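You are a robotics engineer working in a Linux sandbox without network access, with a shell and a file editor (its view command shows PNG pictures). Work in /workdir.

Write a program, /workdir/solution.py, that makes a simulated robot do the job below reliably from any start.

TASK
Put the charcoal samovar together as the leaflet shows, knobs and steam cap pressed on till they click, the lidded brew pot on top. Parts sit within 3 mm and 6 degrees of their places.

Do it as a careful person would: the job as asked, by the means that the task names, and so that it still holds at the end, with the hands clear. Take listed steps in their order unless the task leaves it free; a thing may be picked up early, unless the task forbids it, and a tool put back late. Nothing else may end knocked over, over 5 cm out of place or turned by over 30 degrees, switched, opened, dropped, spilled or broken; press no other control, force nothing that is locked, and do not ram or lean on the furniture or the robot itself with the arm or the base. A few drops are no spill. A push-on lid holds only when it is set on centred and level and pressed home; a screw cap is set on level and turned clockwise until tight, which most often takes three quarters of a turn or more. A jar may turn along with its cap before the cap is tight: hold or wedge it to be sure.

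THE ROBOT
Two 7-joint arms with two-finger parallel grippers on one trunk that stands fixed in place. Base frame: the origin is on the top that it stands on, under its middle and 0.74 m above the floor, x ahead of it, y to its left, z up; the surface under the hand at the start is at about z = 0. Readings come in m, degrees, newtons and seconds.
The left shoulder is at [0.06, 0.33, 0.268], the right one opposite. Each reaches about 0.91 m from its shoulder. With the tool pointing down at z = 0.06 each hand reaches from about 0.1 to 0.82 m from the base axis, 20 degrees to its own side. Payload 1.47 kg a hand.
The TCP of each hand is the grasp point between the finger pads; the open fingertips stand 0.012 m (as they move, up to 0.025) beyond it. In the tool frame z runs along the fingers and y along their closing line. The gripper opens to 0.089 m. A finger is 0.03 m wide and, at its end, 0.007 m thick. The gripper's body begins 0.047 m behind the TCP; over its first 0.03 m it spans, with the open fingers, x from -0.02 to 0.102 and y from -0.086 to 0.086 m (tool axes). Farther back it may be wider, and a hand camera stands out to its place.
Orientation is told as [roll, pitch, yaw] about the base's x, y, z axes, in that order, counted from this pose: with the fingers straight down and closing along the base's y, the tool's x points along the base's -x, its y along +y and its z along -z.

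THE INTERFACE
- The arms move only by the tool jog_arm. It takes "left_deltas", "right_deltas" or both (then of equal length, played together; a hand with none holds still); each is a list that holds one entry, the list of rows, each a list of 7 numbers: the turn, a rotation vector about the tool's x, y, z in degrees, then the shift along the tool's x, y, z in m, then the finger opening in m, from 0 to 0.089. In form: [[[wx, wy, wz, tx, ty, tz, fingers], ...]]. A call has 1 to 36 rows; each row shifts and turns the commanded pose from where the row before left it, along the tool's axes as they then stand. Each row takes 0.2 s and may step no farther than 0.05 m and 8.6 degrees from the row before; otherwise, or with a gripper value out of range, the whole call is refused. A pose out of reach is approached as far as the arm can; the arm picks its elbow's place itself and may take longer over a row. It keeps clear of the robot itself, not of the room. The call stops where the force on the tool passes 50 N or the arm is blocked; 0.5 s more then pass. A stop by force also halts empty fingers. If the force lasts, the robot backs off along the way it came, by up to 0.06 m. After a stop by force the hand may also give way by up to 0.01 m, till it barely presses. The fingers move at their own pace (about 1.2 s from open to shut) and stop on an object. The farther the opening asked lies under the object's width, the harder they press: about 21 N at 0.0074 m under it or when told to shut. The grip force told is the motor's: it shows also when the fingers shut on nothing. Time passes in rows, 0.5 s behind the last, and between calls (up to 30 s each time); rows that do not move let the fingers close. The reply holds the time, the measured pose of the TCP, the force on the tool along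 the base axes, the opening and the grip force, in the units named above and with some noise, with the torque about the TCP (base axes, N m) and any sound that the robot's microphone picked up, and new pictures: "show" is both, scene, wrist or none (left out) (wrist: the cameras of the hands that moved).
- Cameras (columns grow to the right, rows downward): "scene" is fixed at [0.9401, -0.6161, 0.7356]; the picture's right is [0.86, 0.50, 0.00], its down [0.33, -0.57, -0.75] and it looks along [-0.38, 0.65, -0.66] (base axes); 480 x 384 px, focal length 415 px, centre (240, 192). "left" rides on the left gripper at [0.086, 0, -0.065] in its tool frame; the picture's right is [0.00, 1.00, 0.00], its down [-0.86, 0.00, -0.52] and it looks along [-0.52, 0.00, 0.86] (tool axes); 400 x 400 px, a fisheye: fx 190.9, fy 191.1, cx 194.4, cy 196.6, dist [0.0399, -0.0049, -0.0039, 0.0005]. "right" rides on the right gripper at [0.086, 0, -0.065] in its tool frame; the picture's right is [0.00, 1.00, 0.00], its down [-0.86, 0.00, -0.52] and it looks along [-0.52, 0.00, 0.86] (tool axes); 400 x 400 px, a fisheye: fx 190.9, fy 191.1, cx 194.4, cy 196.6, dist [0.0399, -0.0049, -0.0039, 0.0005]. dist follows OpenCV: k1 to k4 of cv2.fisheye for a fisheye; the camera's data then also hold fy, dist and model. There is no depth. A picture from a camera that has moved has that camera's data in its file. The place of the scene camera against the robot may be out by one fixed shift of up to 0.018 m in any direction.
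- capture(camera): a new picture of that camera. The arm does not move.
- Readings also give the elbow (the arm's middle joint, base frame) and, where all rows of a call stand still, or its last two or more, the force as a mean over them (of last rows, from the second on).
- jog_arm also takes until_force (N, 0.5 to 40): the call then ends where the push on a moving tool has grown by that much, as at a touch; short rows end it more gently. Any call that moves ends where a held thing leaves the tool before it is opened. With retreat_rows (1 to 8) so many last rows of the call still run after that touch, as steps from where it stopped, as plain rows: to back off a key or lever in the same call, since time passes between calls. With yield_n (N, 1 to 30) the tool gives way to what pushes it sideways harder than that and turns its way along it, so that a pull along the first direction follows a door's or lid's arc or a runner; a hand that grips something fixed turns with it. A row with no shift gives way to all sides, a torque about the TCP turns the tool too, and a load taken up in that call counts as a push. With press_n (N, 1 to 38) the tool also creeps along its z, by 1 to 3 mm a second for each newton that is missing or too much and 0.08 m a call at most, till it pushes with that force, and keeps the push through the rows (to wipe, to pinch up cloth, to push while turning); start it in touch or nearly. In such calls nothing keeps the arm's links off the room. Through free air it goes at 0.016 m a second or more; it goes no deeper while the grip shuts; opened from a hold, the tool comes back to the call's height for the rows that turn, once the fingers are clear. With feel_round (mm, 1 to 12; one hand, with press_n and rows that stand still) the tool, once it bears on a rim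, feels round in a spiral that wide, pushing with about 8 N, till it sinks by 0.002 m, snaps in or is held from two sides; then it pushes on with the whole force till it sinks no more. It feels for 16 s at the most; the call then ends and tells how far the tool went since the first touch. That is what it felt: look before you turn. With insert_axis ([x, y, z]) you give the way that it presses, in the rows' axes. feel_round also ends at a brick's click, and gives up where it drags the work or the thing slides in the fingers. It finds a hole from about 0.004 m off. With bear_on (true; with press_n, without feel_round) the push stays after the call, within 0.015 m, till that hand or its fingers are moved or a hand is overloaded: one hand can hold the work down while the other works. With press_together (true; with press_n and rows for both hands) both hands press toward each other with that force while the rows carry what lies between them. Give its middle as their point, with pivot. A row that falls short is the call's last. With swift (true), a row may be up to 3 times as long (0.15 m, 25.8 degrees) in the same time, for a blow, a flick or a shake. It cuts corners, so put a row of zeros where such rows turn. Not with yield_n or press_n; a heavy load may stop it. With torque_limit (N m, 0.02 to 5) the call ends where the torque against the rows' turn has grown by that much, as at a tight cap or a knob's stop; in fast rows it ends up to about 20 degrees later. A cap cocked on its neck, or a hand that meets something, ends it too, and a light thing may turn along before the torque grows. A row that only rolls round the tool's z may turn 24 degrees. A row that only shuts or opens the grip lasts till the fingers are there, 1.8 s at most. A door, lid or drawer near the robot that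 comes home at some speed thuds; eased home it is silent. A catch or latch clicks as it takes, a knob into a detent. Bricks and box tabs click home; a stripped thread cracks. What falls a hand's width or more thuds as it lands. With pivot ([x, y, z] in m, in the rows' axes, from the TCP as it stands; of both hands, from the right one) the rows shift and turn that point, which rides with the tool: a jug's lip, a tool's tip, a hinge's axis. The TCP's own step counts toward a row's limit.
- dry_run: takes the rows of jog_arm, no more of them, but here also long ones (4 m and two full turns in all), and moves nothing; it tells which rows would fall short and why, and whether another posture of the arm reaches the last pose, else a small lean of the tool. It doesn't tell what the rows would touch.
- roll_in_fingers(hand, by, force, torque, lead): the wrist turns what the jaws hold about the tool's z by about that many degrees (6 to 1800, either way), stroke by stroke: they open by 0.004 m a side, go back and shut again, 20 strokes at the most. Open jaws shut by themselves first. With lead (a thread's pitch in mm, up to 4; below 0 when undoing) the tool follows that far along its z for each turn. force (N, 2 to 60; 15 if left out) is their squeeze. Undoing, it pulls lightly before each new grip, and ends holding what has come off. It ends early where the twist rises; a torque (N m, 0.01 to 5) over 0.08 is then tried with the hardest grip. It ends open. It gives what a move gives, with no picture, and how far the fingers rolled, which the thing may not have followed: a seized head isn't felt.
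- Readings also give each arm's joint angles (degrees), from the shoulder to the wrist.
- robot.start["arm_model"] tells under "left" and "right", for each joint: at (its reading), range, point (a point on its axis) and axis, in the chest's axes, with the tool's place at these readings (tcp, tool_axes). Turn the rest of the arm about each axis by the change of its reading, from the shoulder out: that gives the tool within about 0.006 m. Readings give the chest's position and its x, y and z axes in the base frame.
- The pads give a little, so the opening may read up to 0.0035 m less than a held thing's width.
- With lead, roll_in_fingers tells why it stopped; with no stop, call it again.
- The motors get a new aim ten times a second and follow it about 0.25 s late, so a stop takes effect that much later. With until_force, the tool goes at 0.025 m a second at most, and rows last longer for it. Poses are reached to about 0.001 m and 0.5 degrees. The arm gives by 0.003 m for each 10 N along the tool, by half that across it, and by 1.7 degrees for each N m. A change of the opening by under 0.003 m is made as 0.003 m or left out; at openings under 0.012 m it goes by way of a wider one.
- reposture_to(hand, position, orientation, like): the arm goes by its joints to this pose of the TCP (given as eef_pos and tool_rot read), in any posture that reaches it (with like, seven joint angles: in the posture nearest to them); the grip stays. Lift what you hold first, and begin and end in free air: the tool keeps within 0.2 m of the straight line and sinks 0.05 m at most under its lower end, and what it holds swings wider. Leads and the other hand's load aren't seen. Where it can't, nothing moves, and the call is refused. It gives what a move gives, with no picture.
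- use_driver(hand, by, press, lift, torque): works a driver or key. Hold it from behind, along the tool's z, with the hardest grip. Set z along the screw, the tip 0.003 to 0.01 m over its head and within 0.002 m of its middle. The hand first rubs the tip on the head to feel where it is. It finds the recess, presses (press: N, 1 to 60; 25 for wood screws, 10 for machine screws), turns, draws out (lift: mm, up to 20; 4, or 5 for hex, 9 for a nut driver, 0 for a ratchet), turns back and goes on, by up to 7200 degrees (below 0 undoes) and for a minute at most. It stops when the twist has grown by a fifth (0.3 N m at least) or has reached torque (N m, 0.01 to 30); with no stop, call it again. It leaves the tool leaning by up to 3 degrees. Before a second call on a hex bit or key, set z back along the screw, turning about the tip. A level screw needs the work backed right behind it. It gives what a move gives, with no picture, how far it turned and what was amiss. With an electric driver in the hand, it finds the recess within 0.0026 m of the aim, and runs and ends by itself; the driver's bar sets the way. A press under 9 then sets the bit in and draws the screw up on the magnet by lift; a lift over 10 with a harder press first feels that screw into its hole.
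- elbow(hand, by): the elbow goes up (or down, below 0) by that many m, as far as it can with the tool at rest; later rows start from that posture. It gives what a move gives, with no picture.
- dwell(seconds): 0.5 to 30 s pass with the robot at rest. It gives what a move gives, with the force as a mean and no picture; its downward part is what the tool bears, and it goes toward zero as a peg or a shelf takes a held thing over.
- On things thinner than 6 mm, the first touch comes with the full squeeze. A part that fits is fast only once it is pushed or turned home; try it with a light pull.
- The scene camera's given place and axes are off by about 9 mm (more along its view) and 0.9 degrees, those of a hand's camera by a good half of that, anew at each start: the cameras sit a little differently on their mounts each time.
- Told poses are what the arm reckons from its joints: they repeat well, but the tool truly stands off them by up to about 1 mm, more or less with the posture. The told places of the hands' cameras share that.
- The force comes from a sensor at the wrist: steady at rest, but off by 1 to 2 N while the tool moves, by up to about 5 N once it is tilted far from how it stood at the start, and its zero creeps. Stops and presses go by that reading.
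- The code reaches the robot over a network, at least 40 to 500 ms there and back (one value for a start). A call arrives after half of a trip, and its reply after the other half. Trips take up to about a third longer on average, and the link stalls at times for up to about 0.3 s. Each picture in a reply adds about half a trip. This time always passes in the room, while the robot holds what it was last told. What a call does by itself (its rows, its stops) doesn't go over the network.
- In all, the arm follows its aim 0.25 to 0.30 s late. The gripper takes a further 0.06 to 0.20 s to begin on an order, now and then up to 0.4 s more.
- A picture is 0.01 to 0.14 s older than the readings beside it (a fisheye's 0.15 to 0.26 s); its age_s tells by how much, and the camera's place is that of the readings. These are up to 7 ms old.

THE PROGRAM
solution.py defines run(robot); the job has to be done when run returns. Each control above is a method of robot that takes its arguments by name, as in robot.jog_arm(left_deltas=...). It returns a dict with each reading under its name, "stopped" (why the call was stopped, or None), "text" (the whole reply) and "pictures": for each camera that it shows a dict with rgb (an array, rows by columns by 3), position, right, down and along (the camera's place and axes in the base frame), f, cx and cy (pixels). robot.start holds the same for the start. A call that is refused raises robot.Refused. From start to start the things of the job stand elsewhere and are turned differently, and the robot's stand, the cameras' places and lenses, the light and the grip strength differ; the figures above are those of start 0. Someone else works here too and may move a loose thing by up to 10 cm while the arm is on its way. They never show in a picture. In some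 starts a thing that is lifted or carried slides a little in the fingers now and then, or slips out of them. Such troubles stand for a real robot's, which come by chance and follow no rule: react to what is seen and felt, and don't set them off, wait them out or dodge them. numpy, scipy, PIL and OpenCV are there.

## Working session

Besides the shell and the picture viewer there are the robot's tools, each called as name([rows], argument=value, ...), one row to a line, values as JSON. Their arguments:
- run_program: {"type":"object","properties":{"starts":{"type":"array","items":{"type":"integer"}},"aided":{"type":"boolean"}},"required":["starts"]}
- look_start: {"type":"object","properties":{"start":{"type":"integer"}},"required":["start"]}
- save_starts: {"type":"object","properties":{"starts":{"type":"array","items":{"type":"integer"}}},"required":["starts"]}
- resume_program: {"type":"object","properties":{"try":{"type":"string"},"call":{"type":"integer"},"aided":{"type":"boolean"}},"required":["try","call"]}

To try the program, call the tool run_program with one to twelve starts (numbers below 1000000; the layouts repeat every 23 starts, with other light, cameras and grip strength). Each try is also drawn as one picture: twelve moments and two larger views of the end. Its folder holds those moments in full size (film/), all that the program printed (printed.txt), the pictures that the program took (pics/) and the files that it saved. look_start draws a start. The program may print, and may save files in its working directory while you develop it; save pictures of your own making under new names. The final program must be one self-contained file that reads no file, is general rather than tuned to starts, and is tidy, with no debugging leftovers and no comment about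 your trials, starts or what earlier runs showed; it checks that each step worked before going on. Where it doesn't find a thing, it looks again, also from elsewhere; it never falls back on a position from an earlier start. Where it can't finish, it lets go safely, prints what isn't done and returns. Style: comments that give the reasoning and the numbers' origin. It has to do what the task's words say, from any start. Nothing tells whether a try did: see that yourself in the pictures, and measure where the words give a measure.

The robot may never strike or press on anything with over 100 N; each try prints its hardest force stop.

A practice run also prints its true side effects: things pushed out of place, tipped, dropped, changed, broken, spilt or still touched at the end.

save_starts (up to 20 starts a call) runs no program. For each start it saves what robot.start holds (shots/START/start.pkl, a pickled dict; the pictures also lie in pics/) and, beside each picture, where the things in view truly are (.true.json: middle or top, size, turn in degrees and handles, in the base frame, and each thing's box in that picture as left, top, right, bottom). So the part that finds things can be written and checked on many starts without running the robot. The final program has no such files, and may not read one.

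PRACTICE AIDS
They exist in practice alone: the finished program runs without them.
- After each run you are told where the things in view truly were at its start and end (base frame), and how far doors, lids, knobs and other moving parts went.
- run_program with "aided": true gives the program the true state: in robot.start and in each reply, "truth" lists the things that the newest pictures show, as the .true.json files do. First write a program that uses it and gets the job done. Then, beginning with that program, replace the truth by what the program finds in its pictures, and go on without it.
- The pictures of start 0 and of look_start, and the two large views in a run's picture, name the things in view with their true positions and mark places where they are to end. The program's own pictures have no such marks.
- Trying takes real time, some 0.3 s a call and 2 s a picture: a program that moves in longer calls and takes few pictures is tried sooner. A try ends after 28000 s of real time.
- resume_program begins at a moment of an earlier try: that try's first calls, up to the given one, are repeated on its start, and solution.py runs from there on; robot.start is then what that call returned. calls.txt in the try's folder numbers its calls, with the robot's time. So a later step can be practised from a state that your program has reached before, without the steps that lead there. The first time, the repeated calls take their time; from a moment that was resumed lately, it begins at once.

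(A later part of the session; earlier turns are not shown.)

```bash
cd /workdir; cat src/70_job.py
```

```text
# ---------------------------------------------------------------- the job

# The leaflet's steps in their order. Each part has its place on a base (mm, in the base's frame), is free of the
# others when entry mm above it, and finds its way in from about play mm off.
Step = namedtuple('Step', 'kind base place entry play')
STEPS = [Step(kind, base, Pose(np.array(at) * MM, turn(X * 90 * (kind is GRIP))), entry * MM, play * MM)
         for kind, base, at, entry, play in [
             (GRIP, SAMOVAR, (88, 0, 125.6), 13, 2), (GRIP, SAMOVAR, (-88, 0, 125.6), 13, 2),
             (KEY, SAMOVAR, (0, -88, 72.5), 18, 2.5), (FLUE, SAMOVAR, (0, 0, 66.4), 15, 3), (LID, SAMOVAR, (0, 0, 143), 43, 3),
             (CAP, LID, (0, 40, 13.5), 8, 1.5), (KNOB, LID, (40, 0, 14), 7.5, 1.5), (KNOB, LID, (-40, 0, 14), 7.5, 1.5),
             (CROWN, LID, (0, 0, 32), 11, 2.5), (POT, CROWN, (0, 0, 24), 10, 2.5), (POT_LID, POT, (0, 0, 45), 7, 2)]]
PRESSED = CAP, KNOB
SEARCH_ORDER = LID, FLUE, POT, CROWN, POT_LID, KEY, GRIP, KNOB, CAP  # large and plain ones first

SEEN = 0.35  # a thing that is there has about 0.6 of its edges borne out, one that is not about 0.2
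TOUCH = 3    # N, just over the noise of the force reading while the tool moves
BUMP = 7     # N, on ways that should be free
REGRASP = 1  # the cost of having to put a part down and take it anew


class Job:
    """Finds the things, and takes the steps one by one, each till it is seen or felt to have worked."""

    def __init__(self, robot):
        self.link, self.scene = Link(robot), Scene()
        self.arms = [Arm(self.link, name) for name in ('left', 'right')]
        self.surveys = self.detours = 0

    def seat_of(self, step):
        base = next(thing for thing in [self.scene.samovar] + self.scene.placed if thing.kind is step.base)
        return base.pose @ step.place

    # ------------------------------------------------------------ getting about

    def go(self, arm, goal, opening):
        up, down, joints = plan_route(self.scene, arm, goal, opening)
        if arm.off(up) > 1.5:
            arm.move(up, 0.015 if arm.load else 0.03)
        if not arm.load:
            arm.set_opening(opening)
        arm.swing_to(down, joints)
        arm.creep(goal, 0.01, BUMP)

    def park(self, arms):
        for arm in arms:
            if not arm.parked:
                self.go(arm, arm.berth, WIDE)

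    def travel(self, arm, goal, opening=WIDE):
        """Only one arm is over the table at a time."""
        self.park([other for other in self.arms if other is not arm])
        self.go(arm, goal, opening)

    # ------------------------------------------------------------ looking

    def look_at(self, target, distance, count, elevations, subject=None, arms=None):
        """Pictures of the target from several sides, by an empty hand: best the one that is out, else the nearer."""
        arms = sorted((arm for arm in arms or self.arms if not arm.load),
                      key=lambda arm: np.linalg.norm(arm.chain.shoulder - target) + 0.1 * arm.parked)
        for arm in arms:
            poses = viewpoints(self.scene, arm, target, distance, count, elevations, subject)
            if len(poses) >= (2 if arm is arms[-1] else count):
                views = []
                for pose in poses:
                    self.travel(arm, pose)
                    views.append(arm.look())
                return views
        raise Trouble('no hand finds room to look from')

    def survey(self, arm):
        """Pictures of that arm's half of the table; each survey is taken from other places."""
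        self.surveys += 1
        shift = 0.06 * heading(110 * self.surveys) * (self.surveys > 2)
        return self.look_at(np.array([0.52, arm.chain.side * 0.27, 0]) + shift, 0.325, 6, (63, 75), arms=[arm])

    def calibrate(self, arm):
        """Finds the samovar and corrects the mount of that hand's camera on it. Gives a survey by that hand."""
        for _ in range(3):
            arm.camera.mount = Pose()
            wide = self.survey(arm)
            body = find_standing(BODY, [Evidence(view, []) for view in wide], (0.3, -0.3), (0.8, 0.3), 0.02, [0])
            self.scene.samovar = self.scene.samovar or Thing(SAMOVAR, body.pose)
            self.scene.move_samovar(Pose(body.pose.p, self.scene.samovar.pose.R))
            near = self.look_at(body.pose.p + 0.11 * Z, 0.2, 5, (50, 75), self.scene.samovar, [arm])
            samovar = find_samovar(SAMOVAR, near, [], body.pose.p, calibrate=True)
            samovar = fit(samovar, near + wide, [], level(0.003, 2), (4, 3, 2, 2, 1.5, 1.5), calibrate=True)
            if min(support(samovar, [view], [])[0] for view in near) > SEEN and self.bears_out(samovar, near, []) > 0.45:
                self.scene.move_samovar(samovar.pose)
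                return wide
        raise Trouble('the samovar is not found')

    def take_bearings(self):
        scene = self.scene
        views = [view for arm in self.arms for view in self.calibrate(arm)]
        scene.leaflet = find_leaflet([Evidence(view, scene.things()) for view in views], scene.things())
        self.find_the_rest(views)

    def find_the_rest(self, views):
        """The boards, and all parts that are not accounted for."""
        scene = self.scene
        known = scene.things(scene.fixtures, *scene.boards)
        evidence = [Evidence(view, known) for view in views]
        scene.boards = find_boards(evidence, known)
        scene.fixtures = find_fixtures(scene.boards, views, known + scene.boards)
        missing = Counter(step.kind for step in STEPS) - Counter(part.kind for part in scene.placed + scene.loose)
        for kind in sorted(missing.elements(), key=SEARCH_ORDER.index):
            if part := find_part(kind, evidence, scene.things(), scene.ground):
                scene.loose.append(part)
                for e in evidence:
                    e.explain(part)

    def review(self):
        """Finds the samovar anew, and all that lies on the table."""
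        self.scene.loose = [part for part in self.scene.loose if part.aloft]
        views = [view for arm in self.arms for view in self.survey(arm)]
        self.refind_samovar()
        self.find_the_rest(views)

    @staticmethod
    def bears_out(samovar, views, others):
        """The support for the samovar's place and, by its fittings, for its turn; 1 if too little of it shows.
        The thin fittings blur more than the rest and get about 0.75 of its support."""
        parts = (samovar, others, 1), (Thing(FITTINGS, samovar.pose), others + [samovar], 0.75)
        shares = [(*support(thing, views, hiders), usual) for thing, hiders, usual in parts]
        return min([1] + [share / usual for share, length, usual in shares if length > 150])

    def track_samovar(self, views, others):
        """Follows small shifts of the samovar, which slides at a light push. Tells if it is still there."""
        samovar = fit(self.scene.assembly, views, others, level(0.003, 2), (6, 4, 3, 2, 1.5))
        if self.bears_out(samovar, views, others) < SEEN:
            return False
        self.scene.move_samovar(samovar.pose)
        return True

    def refind_samovar(self):
        scene = self.scene
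        for distance in (0.28, 0.34):
            views = self.look_at(scene.samovar.pose.p + Z * scene.top / 2, distance, 3, (58, 70), scene.samovar)
            others = scene.things(scene.samovar, *scene.placed)
            samovar = find_samovar(scene.whole, views, others, scene.samovar.pose.p)
            if self.bears_out(samovar, views, others) > SEEN:
                return scene.move_samovar(samovar.pose)
        raise Trouble('the samovar is not found again')

    def seek(self, kind, near, views, ruled_out):
        """A part of that kind that is not known yet: in these views, else on a new survey of the nearer half of the
        table, else of both. Till all is seen, a doubtful find does not count."""
        scene = self.scene
        arms = sorted(self.arms, key=lambda arm: np.linalg.norm(arm.chain.shoulder - near))
        for arm, least in zip([None] + arms, (0.8, 0.75, 0.4)):
            views = views + self.survey(arm) if arm else views
            evidence = [Evidence(view, scene.things()) for view in views]
            if views and (part := find_part(kind, evidence, scene.things(), scene.ground, ruled_out, least)):
                scene.loose.append(part)
                return part
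        raise Trouble(f'the {kind.name} is not found')

    def locate(self, kind, near):
        """The loose part of that kind which is nearest to a place, as close pictures show it."""
        scene, ruled_out = self.scene, []
        known = [part for part in scene.loose if part.kind is kind]
        part = min(known, key=lambda p: np.linalg.norm(p.middle - near)) if known else self.seek(kind, near, [], [])
        while True:
            views = self.look_at(part.middle, 0.13 + kind.radius, 3, (58, 45, 72), part)
            found, value = examine(part, views, scene.things(part), scene.ground)
            if value > SEEN:
                part.pose = found.pose
                return part
            scene.loose.remove(part)
            ruled_out.append(part.middle)
            if len(ruled_out) > 3:
                raise Surprise(f'the {kind.name} is not where it seemed to be')
            part = self.seek(kind, part.middle, views, ruled_out)

    def check_load(self, arm, view, lifted=True):
        held, share = find_load(arm.held, view, self.scene.things(), lifted)
        if share > 0.7 * SEEN:
            arm.load = Thing(held.kind, view.tool.inv @ held.pose)

    # ------------------------------------------------------------ taking and putting

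    def take(self, part, plan):
        arm, grasp, others = plan.arm, plan.grasp, self.scene.things(part)
        tool = part.pose @ grasp.pose
        self.travel(arm, tool.shifted(-HOVER * tool.axis), plan.opening)
        view = arm.look()
        seen = fit(part, [view], others, level(0.0015, 2), (3, 2, 1.5))
        share, length = support(seen, [view], others)
        if length > 20 and share < 0.7 * SEEN:
            raise Trouble(f'the {part.kind.name} has moved')
        # One picture tells little of the distance, so only what lies across the line of sight is corrected.
        sight = unit(part.middle - view.pose.p)
        part.pose = seen.pose.shifted(at_height((part.middle - seen.middle) @ sight * sight, 0))
        tool = part.pose @ grasp.pose
        arm.settle(tool.shifted(-HOVER * tool.axis), 1.5)
        try:
            arm.creep(tool, 0.005, 5)
            arm.settle(tool, 0.7)
            arm.set_opening(0)
            if abs(arm.width - grasp.width) > 0.0035:
                raise Trouble(f'the fingers did not close on the {part.kind.name} as they should')
        except Trouble:
            arm.let_go(plan.opening)
            raise
        # The pads have drawn the part to their middle; across them it is where it lay.
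        load = grasp.pose.inv.shifted((tool.p - arm.pose.p) @ tool.R * (1, 0, 1))
        arm.load, arm.load_width, arm.taken_at = Thing(part.kind, load), arm.width, arm.pose
        self.scene.loose.remove(part)
        self.check_load(arm, arm.look(), lifted=False)
        arm.move(arm.pose.shifted(Z * LIFT), 0.008)

    def release(self, arm, opening):
        part = arm.held
        self.scene.loose.append(part)
        arm.let_go(opening)
        return part

    @staticmethod
    def aim(arm, destination, now=None):
        """The tool's pose and the opening for putting the load there, as it now sits in the fingers."""
        placing = destination.best(arm, arm.grasp, now=now)
        if not placing:
            raise Trouble(f'the {arm.load.kind.name} cannot be put down the way it is held')
        return placing.pose @ arm.grasp.pose, placing.opening

    def put_aside(self, arm, destination):
        tool, _ = self.aim(arm, destination)
        self.travel(arm, tool.shifted(Z * (destination.rise + 0.01)))
        self.check_load(arm, arm.look())
        tool, opening = self.aim(arm, destination, arm.pose)
        arm.settle(tool.shifted(Z * destination.rise), 1.5)
        arm.move(tool.shifted(-Z * 0.008), 0.002, TOUCH)
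        self.release(arm, opening)

    def shove(self, part):
        arm, tool, stroke = plan_shove(self.scene, self.arms, part)
        self.travel(arm, tool.shifted(-HOVER * tool.axis), 0)
        arm.creep(tool, 0.005, 5)
        arm.settle(tool, 0.7)
        arm.move(tool.shifted(stroke), 0.004, BUMP)
        part.pose = part.pose.shifted(unit(stroke) * max(span(arm.pose.p, tool.p) - 0.012, 0))
        arm.let_go(0)

    def line_up(self, arm, step):
        """Brings the load close over its seat, guided by pictures that show both. Gives the aim."""
        scene, tool = self.scene, None

        def aim(now):
            destination = onto(scene, arm.load, self.seat_of(step))
            return *self.aim(arm, destination, now), destination.rise

        for _ in range(4):
            tool, _, rise = aim(tool)
            self.travel(arm, tool.shifted(Z * rise))
            view = arm.look()
            self.check_load(arm, view)
            if not self.track_samovar([view], [arm.held]):
                self.refind_samovar()
                continue
            tool = aim(tool)[0]
            arm.creep(tool.shifted(Z * rise), 0.01, BUMP)
            arm.creep(tool.shifted(Z * (step.entry + 0.006)), 0.004, TOUCH + 1)
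            view = arm.look()
            self.check_load(arm, view)
            if self.track_samovar([view], [arm.held]):
                return aim(tool)[:2]
        raise Trouble(f'the {step.kind.name} could not be lined up')

    def feel_in(self, arm, tool, step):
        """Lowers the load till it is home, with the tool at that pose. Where it lands on a rim, it hops round
        the aim: feeling sideways would drag the samovar along. 8 N is the most that does not slide a part, and bends
        the arm by up to 5 mm. A part that has clicked is not lifted again, as it would take the lid along."""
        for hop in [0 * X] + [ring * step.play * heading(yaw + 30 * ring) for ring in (1, 2) for yaw in range(0, 360, 60)]:
            over = tool.shifted(hop + Z * (step.entry + 0.004))
            if hop.any():
                arm.move(Pose(at_height(arm.pose.p, over.p[2]), over.R), 0.005)
            arm.settle(over, 0.4)
            for force in (TOUCH, 8, 8):
                arm.move(tool.shifted(hop - Z * 0.008), 0.002, force)
                gap = arm.pose.p[2] - tool.p[2]
                if gap < -0.006:
                    raise Trouble(f'the {step.kind.name} met no seat')
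                if gap < 0.0025:
                    return
                if gap > step.entry - 0.003 and not self.link.clicked:
                    break
            if self.link.clicked:
                return
        raise Trouble(f'the {step.kind.name} does not go in')

    def sits(self, part, step):
        """The task allows 3 mm and 6 degrees, and the lid only 4.3 degrees, which shift its pins by 3 mm; the rest is
        for the error of the measurement. A part that is still to be pressed home only has to be on its pin."""
        shift, tilt = difference(part, self.seat_of(step))
        if step.kind in PRESSED:
            return shift < 0.005 and tilt < 20
        return shift < 0.0025 and tilt < (3.3 if step.kind is LID else 4.5)

    def confirm(self, part, step):
        scene, kind = self.scene, step.kind
        views = self.look_at(part.middle, 0.13 + kind.radius, 2 + (kind is LID), (45, 58, 35), part)
        if not self.track_samovar(views, [part]):
            self.refind_samovar()
        others = scene.things(part)
        found = fit(Thing(kind, self.seat_of(step)), views, others, loose(0.002, 3), (5, 4, 3, 2, 1.5))
        if kind is LID:
            found = fit(with_pins_found(found, views, others), views, others, loose(0.001, 2), (2, 1.5))
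        if support(found, views, others)[0] < SEEN or not self.sits(found, step):
            raise Trouble(f'the {kind.name} does not sit right')
        part.pose = found.pose

    def press(self, part, step):
        """A part slides in the fingers long before it clicks, so it is pressed with the shut fingertips. Such a fit
        may take about 35 N; the robot stops by itself at 50."""
        part.pose = self.seat_of(step)
        arm, tool = plan_press(self.scene, self.arms, part)
        self.travel(arm, tool.shifted(Z * 0.015), 0)
        arm.settle(tool.shifted(Z * 0.015), 0.7)
        felt = arm.move(tool.shifted(-Z * 0.005), 0.002, TOUCH) and arm.pose.p[2] > tool.p[2] - 0.003
        if felt and not self.link.clicked:
            arm.press_down(42)
        arm.move(tool.shifted(Z * 0.02), 0.005)
        if not (felt or self.link.clicked):
            raise Trouble(f'the {part.kind.name} is not felt on its seat')

    # ------------------------------------------------------------ one step

    def best_move(self, part, seat, detours=True):
        """The cost of the best move that takes the part to its seat or to where it is better to take, its plan, and
        that resting place. A detour that does not right the part is judged together with the move after it, and grows
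        dearer with each one made, lest the part be carried round for ever."""
        scene, best = self.scene, (np.inf, None, None)
        ready = part.kind in (GRIP, KEY) or not part.tipped
        if plan := ready and plan_move(scene, self.arms, part, onto(scene, part, seat)):
            best = plan.cost, plan, None
        for rest, rights_it in resting_places(scene, self.arms, part, seat.p) if best[0] > 2 * REGRASP else ():
            if plan := (rights_it or detours) and plan_move(scene, self.arms, part, rest, best[0] - REGRASP):
                cost = plan.cost + REGRASP
                if not rights_it:
                    lying, part.pose = part.pose, plan.placing.pose
                    cost += min(self.best_move(part, seat, False)[0], 20) + self.detours
                    part.pose = lying
                best = min(best, (cost, plan, rest), key=lambda move: move[0])
        return best

    def choose(self, part, step):
        """What to move, how, and where to unless it is the seat: the part, or else a neighbour that is in the way."""
        scene, seat = self.scene, self.seat_of(step)
        _, plan, rest = self.best_move(part, seat)
        if plan:
            return part, plan, rest
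        for other in [other for other in scene.loose if other is not part and span(other.middle, part.middle) < 0.13]:
            scene.loose.remove(other)
            in_the_way = self.best_move(part, seat)[1]
            scene.loose.append(other)
            if in_the_way:
                other = self.locate(other.kind, other.middle)
                for rest, _ in resting_places(scene, self.arms, other, seat.p):
                    if plan := plan_move(scene, self.arms, other, rest):
                        return other, plan, rest
        return part, None, None

    def advance(self, step):
        """Moves one part, and gives it if it has come to its place."""
        part = self.locate(step.kind, self.seat_of(step).p)
        if not self.sits(part, step):
            part, plan, destination = self.choose(part, step)
            if not plan:
                return self.shove(part)
            self.take(part, plan)
            if destination:
                self.detours += 1
                return self.put_aside(plan.arm, destination)
            tool, opening = self.line_up(plan.arm, step)
            self.feel_in(plan.arm, tool, step)
            part = self.release(plan.arm, opening)
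            if step.kind not in PRESSED:
                self.confirm(part, step)
        if step.kind in PRESSED and not self.link.clicked:
            self.press(part, step)
        return part

    def free_hands(self):
        """A part that was lost is looked for under the hand. One that is still held is put down on a board, or failing
        that where it was taken."""
        scene = self.scene
        for arm in self.arms:
            if arm.load and not arm.gripping:
                part, seat, arm.load = arm.held, self.seat_of(STEPS[len(scene.placed)]), None
                fallen = part.pose.shifted(-Z * (part.cloud[:, 2] - scene.ground(part.cloud)).min())
                scene.loose.append(Thing(part.kind, seat if span(part.middle, seat.p) < 0.015 else fallen))
            if arm.load:
                places = resting_places(scene, [arm], arm.held, scene.samovar.pose.p)
                if destination := next((place for place, _ in places if place.best(arm, arm.grasp)), None):
                    self.put_aside(arm, destination)
                else:
                    self.travel(arm, arm.taken_at.shifted(Z * LIFT))
                    arm.move(arm.taken_at, 0.002, TOUCH)
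                    self.release(arm, min(arm.load_width + 0.01, WIDE))

    def do(self, step):
        """After a surprise, and after every third other trouble, the whole table is looked over."""
        scene, doubts = self.scene, 0
        self.link.clicked, self.detours = False, 0
        for _ in range(30):
            try:
                self.free_hands()
                if doubts >= 3:
                    doubts = 0
                    self.review()
                if part := self.advance(step):
                    break
            except Trouble as trouble:
                print(f'Trying again: {trouble}.')
                doubts, self.detours = doubts + (3 if isinstance(trouble, Surprise) else 1), 0
        else:
            raise Trouble(f'the {step.kind.name} could not be put in its place')
        if step.kind in PRESSED and not self.link.clicked:
            print(f'The {step.kind.name} was pressed hard, but no click was heard.')
        # A seated part is level at its seat's height. Sight errs as much as the hand, so the part counts as halfway
        # between where it was seen and where it belongs; that also keeps errors from adding up in the stack.
        seat = self.seat_of(step)
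        yaw = (bearing(seat.R.T @ part.pose.R[:, 0]) + 90) % 180 - 90 if step.kind.period else 0
        part.pose = Pose(at_height((part.middle + seat.p) / 2, seat.p[2]), turn(Z * yaw / 2) @ seat.R)
        scene.loose.remove(part)
        scene.set_placed(scene.placed + [part])


def run(robot):
    job = Job(robot)
    try:
        job.take_bearings()
        for step in STEPS:
            job.do(step)
    except Trouble as trouble:
        print(f'Giving up: {trouble}. Not in place:', ', '.join(step.kind.name for step in STEPS[len(job.scene.placed):]))
    try:
        job.free_hands()
        job.park(job.arms)
    except Trouble as trouble:
        print(f'The hands are not clear: {trouble}.')
```

```bash
cd /workdir; cat src/60_plan.py
```

```text
# ---------------------------------------------------------------- planning grasps and views
# Costs are in one measure: 1 is about as bad as a joint at its limit or a gap that has all but closed.

HOVER = 0.045  # the open hand stops this far back from a grasp to look
LIFT = 0.025   # a part goes straight up by this much first, which takes the key out of its holder
MOST_LEAN = 62  # at more the gripper's side meets the table

# Where a part can be pinched: the height on its axis and the width there, how far the fingertips should reach past
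# that point (all mm), the directions of the closing line, and a cost. Holds by the ends are for tight places.
AROUND = [heading(azimuth) for azimuth in range(0, 360, 15)]
HOLDS = {GRIP: [(0, 18, 7, AROUND, 0), (0, 55, 7, (Z, -Z), 1.5)],
         KEY: [(38.2, 5.8, 10, (Y, -Y), 0), (38.2, 31.8, 7, (X, -X), 0.5), (38.2, 31.8, 4.5, (X, -X), 0.7),
               (18.75, 18, 6, AROUND, 1)],
         FLUE: [(107, 32, 12, AROUND, 0.2), (13, 32, 12, AROUND, 0.2), (60, 32, 12, AROUND, 0)],
         LID: [(26, 43.2, 6.5, AROUND, 0)],
         CAP: [(11, 16.8, 6, AROUND, 0), (4, 16.8, 6, AROUND, 0.2), (8.85, 17.7, 6, (Z, -Z), 1)],
         KNOB: [(16.6, 19.6, 7.5, AROUND, 0), (4, 17.2, 5, AROUND, 0.5), (10.4, 20.8, 6, (Z, -Z), 1)],
         CROWN: [(28.6, 58, 8.6, AROUND, 0), (3, 43.8, 5, AROUND, 0.5), (17, 34, 12, (Z, -Z), 1)],
         POT: [(32, 58, 12, AROUND, 0)],
         POT_LID: [(20, 13.6, 5.5, AROUND, 0), (8, 40, 6, AROUND, 0.5)]}

Grasp = namedtuple('Grasp', 'pose width cost')  # pose: of the tool, in the part's frame
Placing = namedtuple('Placing', 'cost pose opening')  # pose: of the part
Plan = namedtuple('Plan', 'cost arm grasp opening placing')


@cache
def grasps_of(kind):
    """The holds with the hand pitched about the closing line, and with the part in the middle of the pads or near
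    a corner of them, which lets a leaning hand come closer to the ground."""
    grasps = []
    for height, width, depth, lines, cost in HOLDS[kind]:
        frames = [Pose(Z * height * MM, swing(Y, line)) for line in lines]
        for pitch, side, past in product(range(0, 360, 10), (0, 5, -5, 9.5, -9.5, 12, -12), {depth, min(depth - 2, 5)}):
            R = turn(Y * pitch) @ DOWN
            tool = Pose(-R @ (side * MM, 0, tip_of(width * MM) - past * MM), R)
            grasps += [Grasp(frame @ tool, width * MM, cost + (side / 15) ** 2 + 0.05 * (depth - past)) for frame in frames]
    return grasps


def symmetries(kind, period=None):
    """The turns of a part about its middle that change nothing."""
    return [Pose().nudged(np.r_[0, 0, 0, flip, 0, 0], kind.middle) @ Pose(R=turn(Z * spin))
            for flip in (0, 180)[:1 + kind.reversible] for spin in range(0, 360, period or kind.period or 15)]


def lean_cost(downward, easy=MOST_LEAN):
    lean = np.degrees(np.arccos(np.clip(downward, -1, 1)))
    return np.where(lean <= min(1.35 * easy, MOST_LEAN), (lean / easy) ** 2, np.inf)


class Destination:
    """Where a part may be put: in any of the attitudes at any of the level sites, each a pose with a cost.
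    by_ends tells whether it may be held by its ends for that."""

    def __init__(self, space, attitudes, sites, easy_lean, rise, by_ends=True):
        self.space, self.easy_lean, self.rise, self.by_ends, self.known = space, easy_lean, rise, by_ends, {}
        self.attitudes, self.sites = attitudes, sorted(sites, key=lambda site: site[0])
        self.costs = np.array([cost for cost, _ in attitudes])
        self.ups = np.array([pose.R[2] for _, pose in attitudes])

    def priors(self, axes):
        """The cost of each attitude for a tool that points along these axes of the part."""
        return lean_cost(-axes @ self.ups.T, self.easy_lean) + self.costs

    def visit(self, arm, tool, width):
        """The cost of setting down with the tool at that pose, and the opening to let go with."""
        key = arm.name, width, *np.round(tool.p, 4), *np.round(tool.R.ravel(), 2)
            # Where a corner of the pads meets the ground first, the part may fall the last few millimetres.
            fall = max(MM - self.space.height(tool, hand_at(width)), 0)
            cost, opening = fall / 0.004 if fall < 0.006 else np.inf, None
            tool = tool.shifted(Z * fall)
            for pose in (tool, tool.shifted(Z * self.rise)):
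                if cost < np.inf:
                    cost += self.space.strain(arm, pose) / 2
            if cost < np.inf:
                narrowness, opening = self.space.access(tool, width, self.rise, (0.012, 0.007))
                cost += narrowness
            self.known[key] = cost, opening

    def best(self, arm, grasp, limit=np.inf, now=None):
        """The best placing under the limit for a part in that grasp, or None; near the tool's pose now, if given."""
        priors, best = self.priors(grasp.pose.axis), None
        for k in np.argsort(priors):
            for site_cost, site in self.sites:
                pose = site @ self.attitudes[k][1]
                cost, tool = priors[k] + site_cost, pose @ grasp.pose
                if cost >= limit - 0.05:
                    break
                if now:
                    cost += np.linalg.norm(turn_of(now.R.T @ tool.R)) / 40 + span(now.p, tool.p) / 0.05
                if cost < limit:
                    more, opening = self.visit(arm, tool, grasp.width)
                    if cost + more < limit:
                        best, limit = Placing(cost + more, pose, opening), cost + more
        return best


def onto(scene, part, seat):
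    """A part's seat as a destination. The part comes in from above all that is built, and the hand stays near
    upright. The key alone, which hardly stands by itself, may be brought straight from lying with a leaning hand.
    Fingers on a part's ends would land on the seat: even a grip is only 2 mm longer than its forks at each end."""
    kind = part.kind
    rise = scene.top + 0.02 - Thing(kind, seat).cloud[:, 2].min()
    return Destination(scene.space(part), [(0, Pose(R=seat.R) @ s) for s in symmetries(kind)], [(0, Pose(seat.p))],
                       MOST_LEAN if kind is KEY else 32, rise, by_ends=False)


def aside(scene, part, arms, tilts, bound_for):
    """A free spot on a board as a destination, for the part tilted in one of these ways (cost, degrees). The spot is
    within easy reach of the arm that is nearest now, and of the other if only that can go on to where it is bound."""
    kind = part.kind
    attitudes = []
    for (cost, tilt), spin in product(tilts, symmetries(kind, 15)):
        pose = Pose(R=turn(X * tilt)) @ spin
        attitudes.append((cost, pose.shifted(-at_height(pose(kind.middle), pose(kind.cloud)[:, 2].min()))))
    half = np.array(BOARD_HALF) * MM - kind.high[1] - 0.025
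    spots = np.vstack([board.pose(at_height(lattice(-half, half, 0.015).reshape(-1, 2), BOARD_TOP * MM))
                       for board in scene.boards])
    taken = np.vstack([thing.cloud for thing in scene.things(*scene.boards)])
    room = KDTree(taken[:, :2]).query(spots[:, :2])[0] - span(attitudes[-1][1](kind.cloud), 0).max()
    costs = np.where(room > 0.008, np.maximum(1 - room / 0.06, 0) ** 2, np.inf) + span(spots, part.middle)
    arm = min(arms, key=lambda arm: span(arm.chain.shoulder, part.middle))
    for carrier in [arm] if span(arm.chain.shoulder, bound_for) < 0.68 else arms:
        costs += np.maximum(span(spots, carrier.chain.shoulder) - 0.56, 0) / 0.05
    space, sites = scene.space(part), []
    # A site is turned so that a hand can lean over it from the side to which the part's top is tilted.
    leaning = Pose(0.035 * Z, turn(X * 45) @ turn(Z * 90) @ DOWN)
    while len(sites) < 48 and costs.min() < np.inf:
        spot, cost = spots[costs.argmin()], costs.min()
        costs[span(spots, spot) < 0.05] = np.inf
        for yaw in (0, 30, 150, 180, 210, 330):
            site = Pose(spot, turn(Z * (bearing(spot - arm.chain.shoulder) + yaw)))
            ease = min(space.strain(arm, tool) + 2 - space.room(tool, hand_at(0.04), most=0.02) / 0.01
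                       for tool in (site @ leaning, site @ leaning @ Pose(R=turn(Z * 180))))
            sites.append((cost + min(ease, 1.5), site))
    return Destination(space, attitudes, sites, MOST_LEAN, LIFT)


def resting_places(scene, arms, part, bound_for):
    """Where a part can be put to be taken anew, and whether that rights it: on its foot, or else on its side,
    tilted as it is seen to lie. A squat part may be let go over its foot at up to 0.6 of the tilt that topples it.
    The key lies either on its bow, tilted farther than the hand can right it, or at 71 degrees on its stem and collar."""
    kind = part.kind
    if kind is not GRIP:
        topple = bearing((kind.middle[2], kind.cloud[kind.cloud[:, 2] < 0.2 * MM, 0].max()))
        tilts = [(1.5, 0)] if kind is KEY else [(0, 0), (0.5, 0.4 * topple), (1.5, 0.6 * topple)]
        yield aside(scene, part, arms, tilts, bound_for), part.tipped
    if part.tipped or kind is KEY:
        tilts = [(0, {KEY: 71, CAP: 97}.get(kind, 90 if kind.reversible else 85))] + [(0.5, 120)] * (kind in (KNOB, CAP))
        yield aside(scene, part, arms, tilts, bound_for), False


def plan_move(scene, arms, part, destination, limit=np.inf):
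    """The best arm, grasp and placing to bring the part to the destination at a cost under the limit, or None."""
    space, own = scene.space(part), Space([part], scene.floor)
    grasps = [grasp for grasp in grasps_of(part.kind) if destination.by_ends or abs(grasp.pose.R[2, 1]) < 0.5]
    axes = np.array([grasp.pose.axis for grasp in grasps])
    # A part that is held far to one side of its middle would swing down in the fingers.
    levers = span(part.pose([grasp.pose(Z * tip_of(grasp.width)) for grasp in grasps]), part.middle)
    picking = (np.array([grasp.cost for grasp in grasps]) + lean_cost(-axes @ part.pose.R[2])
               + (np.maximum(levers - 0.02, 0) / 0.02) ** 2)
    priors = picking + destination.priors(axes).min(1) + (destination.sites or [(np.inf,)])[0][0]
    best = Plan(limit, *[None] * 4)
    for k in np.argsort(priors):
        if priors[k] >= best.cost - 0.15:
            break
        grasp = grasps[k]
        tool = part.pose @ grasp.pose
        if space.height(tool, hand_at(grasp.width)) < 0.0007 or own.room(tool, hand_at(grasp.width + 0.0015)) <= 0:
            continue
        narrowness = None
        for arm in arms:
            strain = sum(space.strain(arm, pose) for pose in (tool, tool.shifted(-HOVER * tool.axis))) / 2
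            if priors[k] + strain >= best.cost:
                continue
            if narrowness is None:
                narrowness, opening = space.access(tool, grasp.width, 2 * LIFT, (0.02, 0.011, 0.006))
                if opening and own.room(tool, hand_at(opening), np.linspace(0, -HOVER, 6)[:, None] * tool.axis) < MM:
                    narrowness = np.inf
            cost = picking[k] + strain + narrowness
            if cost < best.cost and (placing := destination.best(arm, grasp, best.cost - cost)):
                best = Plan(cost + placing.cost, arm, grasp, opening, placing)
    return best if best.arm else None


def plan_shove(scene, arms, part):
    """For a part that cannot be grasped where it lies: the arm, the tool pose beside it, and the stroke with which
    the shut fingertips push it to a place with more room and in easier reach, away from the table's far edge."""
    space, own, hand = scene.space(part), Space([part], scene.floor), hand_at(0)
    things, footprints = KDTree(space.points), KDTree(space.points[:, :2])
    tightest, options = min(things.query(part.cloud)[0].min(), 0.003), []
    for way, length in product(AROUND, (0.04, 0.07, 0.1)):
        path, end = np.linspace(0, length, 12)[:, None] * way, part.middle + length * way
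        if (FIELD[0, 0] + 0.05 < end[0] < max(part.middle[0] - 0.01, 0.64)
                and things.query(part.cloud + path[:, None])[0].min() >= tightest):
            reach = min(span(end, arm.chain.shoulder) for arm in arms)
            cost = max(0.08 - footprints.query(end[:2])[0], 0) / 0.02 + max(reach - 0.56, 0) / 0.05 + length / 0.2
            options += [(cost + lean_cost(np.cos(np.radians(pitch))), way, length, turn(Z * spin) @ turn(Y * pitch) @ DOWN)
                        for spin in bearing(way) + np.arange(0, 360, 90) for pitch in range(-60, 61, 15)]
    for _, way, length, R in sorted(options, key=lambda option: option[0]):
        # The lowest edge of the fingertips begins 2 mm over the ground and 2 cm behind the part, which leaves a gap of 12 mm.
        corners = hand.corners @ R.T
        lowest = corners[corners[:, 2] < corners[:, 2].min() + MM].mean(0)
        behind = 0.02 + ((part.middle - part.cloud) @ way).max()
        tool = Pose(at_height(part.middle - behind * way, scene.ground(part.cloud).max() + 0.002) - lowest, R)
        stroke, coming = (length + 0.012) * way, np.linspace(0, -HOVER, 5)[:, None] * tool.axis
        shifts = np.vstack([coming, np.linspace(0, 1, 12)[:, None] * stroke, stroke + coming])
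        if space.height(tool, hand) > 0 and own.room(tool, hand, coming) > 0.002 and space.room(tool, hand, shifts) > 0.003:
            for arm in sorted(arms, key=lambda arm: span(arm.chain.shoulder, part.middle)):
                if all(space.strain(arm, tool.shifted(shift)) < 2.5 for shift in (0 * Z, coming[-1], stroke, shifts[-1])):
                    return arm, tool, stroke
    raise Trouble(f'no hand can get at the {part.kind.name}')


def plan_press(scene, arms, part):
    """The arm and the tool pose with which the shut fingertips rest on top of a part.
    A hand that has to lean touches with the outer edge of one tip, 7 mm from the middle."""
    destination, options = onto(scene, part, part.pose), []
    for arm, lean in product(arms, range(-30, 31, 10)):
        R = turn(X * lean) @ DOWN
        contact = (0, -0.007 * np.sign(lean), tip_of(0))
        grasp = Grasp(Pose(Z * part.kind.high[2] - R @ contact, R), 0, 0)
        if placing := destination.best(arm, grasp):
            options.append((placing.cost + 0.3 * arm.parked, arm, placing.pose @ grasp.pose))
    if not options:
        raise Trouble(f'no hand can get at the {part.kind.name} to press it')
    return min(options, key=lambda option: option[0])[1:]


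def viewpoints(scene, arm, target, distance, count, elevations, subject=None):
    """Up to count tool poses from which the camera sees the target from different sides, in an order that turns
    the wrist one way. subject is the thing that is looked at."""
    space, hiders = scene.space(), scene.things(subject)
    outward = np.cross(unit(at_height(target - arm.chain.shoulder, 0)), Z)
    options = []
    for yaw, elevation, farther, lean in product(range(0, 360, 20), elevations, (1, 1.3, 1.7), (0, 15, 30)):
        direction = turn(Z * yaw) @ turn(Y * elevation) @ -X
        R = turn(outward * lean) @ turn(Z * yaw) @ DOWN
        if angle(R @ LENS.axis, -direction) < 35:
            cost = 2 * (farther - 1) + lean / 40 + abs(elevation - elevations[0]) / 40
            options.append((cost, direction, Pose(target + farther * distance * direction - R @ LENS.p, R)))

    @cache
    def cost_of(k):
        cost, direction, tool = options[k]
        eye, hand = tool(LENS.p), hand_at(WIDE)
        if (space.height(tool, hand) < 0.015 or space.strain(arm, tool) == np.inf or space.room(tool, hand, most=0.015) < 0.015
                or hand.cast(LENS.p, -direction[None] @ tool.R, 0.005)[0] < np.inf):
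            return np.inf
        rays = unit(target + 0.008 * SIGHTS[::20] - eye)
        hidden = np.min([np.full(len(rays), 9)] + [thing.cast(eye, rays)[0] for thing in hiders], 0)
        return cost + space.strain(arm, tool) + 3 * np.mean(hidden < np.linalg.norm(target - eye) - 0.02)

    chosen = []
    spacing = min(55, 170 / count)
    for _ in range(count):
        crowding = [sum(4 * max(1 - angle(direction, options[j][1]) / spacing, 0) ** 2 for j in chosen)
                    for _, direction, _ in options]
        best, least = None, 5
        for k in sorted(range(len(options)), key=lambda k: options[k][0] + crowding[k]):
            if options[k][0] + crowding[k] < least - 0.05 and cost_of(k) + crowding[k] < least:
                best, least = k, cost_of(k) + crowding[k]
        chosen += [] if best is None else [best]
    poses = sorted((options[k][2] for k in set(chosen)), key=lambda tool: arm.chain.solve(tool)[6])
    return poses if arm.read('joint angles')[6] < 0 else poses[::-1]


def plan_route(scene, arm, goal, opening):
    """The lowest way to the goal: straight up to a first pose, by the joints to a second (given with its joint
    angles), straight down. Since anything may have been moved by 10 cm, it passes over the height of the tallest
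    loose part, and over the samovar's within that much of it."""
    chain, space = arm.chain, scene.space()
    tallest = max([0.065] + [top for part in scene.loose if (top := part.cloud[:, 2].max()) < 0.14])
    hands = Hand(arm.width, arm.load), Hand(arm.width if arm.load else opening, arm.load)

    def raised(pose, hand, height):
        """Where the arm can't reach so high, or something overhangs, the pose is drawn back as well."""
        low, needed = chain.solve(pose), space.room(pose, hand, most=0.002)
        inward, back = unit(at_height(chain.shoulder - pose.p, 0)), -at_height(pose.axis, 0)
        for aside_by in (0 * Z, 0.03 * inward, 0.06 * back, 0.06 * inward, 0.12 * back, 0.1 * inward, *0.06 * np.array(AROUND[::3])):
            shift = Z * max(height - pose.p[2], 0) + aside_by
            q = chain.solve(pose.shifted(shift))
            if (q is not None and q[3] > 22 and q[5] > 8 and abs(q[6]) < 172 and (low is None or abs(q[6] - low[6]) < 90)
                    and space.room(pose, hand, np.linspace(0, 1, 10)[1:, None] * shift, 0.002) >= needed - 0.001):
                return pose.shifted(shift), q
        return None

    def clear(q):
        tool, hand = chain.forward(q)[0], hands[1]
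        corners = tool(hand.corners)
        if scene.samovar:
            near = span(corners, scene.samovar.pose.p) < 0.2
            if (corners[:, 2] < np.where(near, scene.top, tallest) + 0.015).any():
                return False
        return space.height(tool, hand) > 0.015 and space.room(tool, hand, most=0.02) == 0.02 and space.link_room(chain, q) > 0

    for height in np.arange(min(arm.pose.p[2], goal.p[2]), 0.45, 0.025):
        up, down = raised(arm.pose, hands[0], height), raised(goal, hands[1], height)
        if up and down and all(map(clear, np.linspace(up[1], down[1], int(abs(down[1] - up[1])[:6].max() / 2
                                                                          + abs(down[1] - up[1])[6] / 15) + 2))):
            return up[0], *down
    raise Trouble(f'the {arm.name} arm finds no free way')
```

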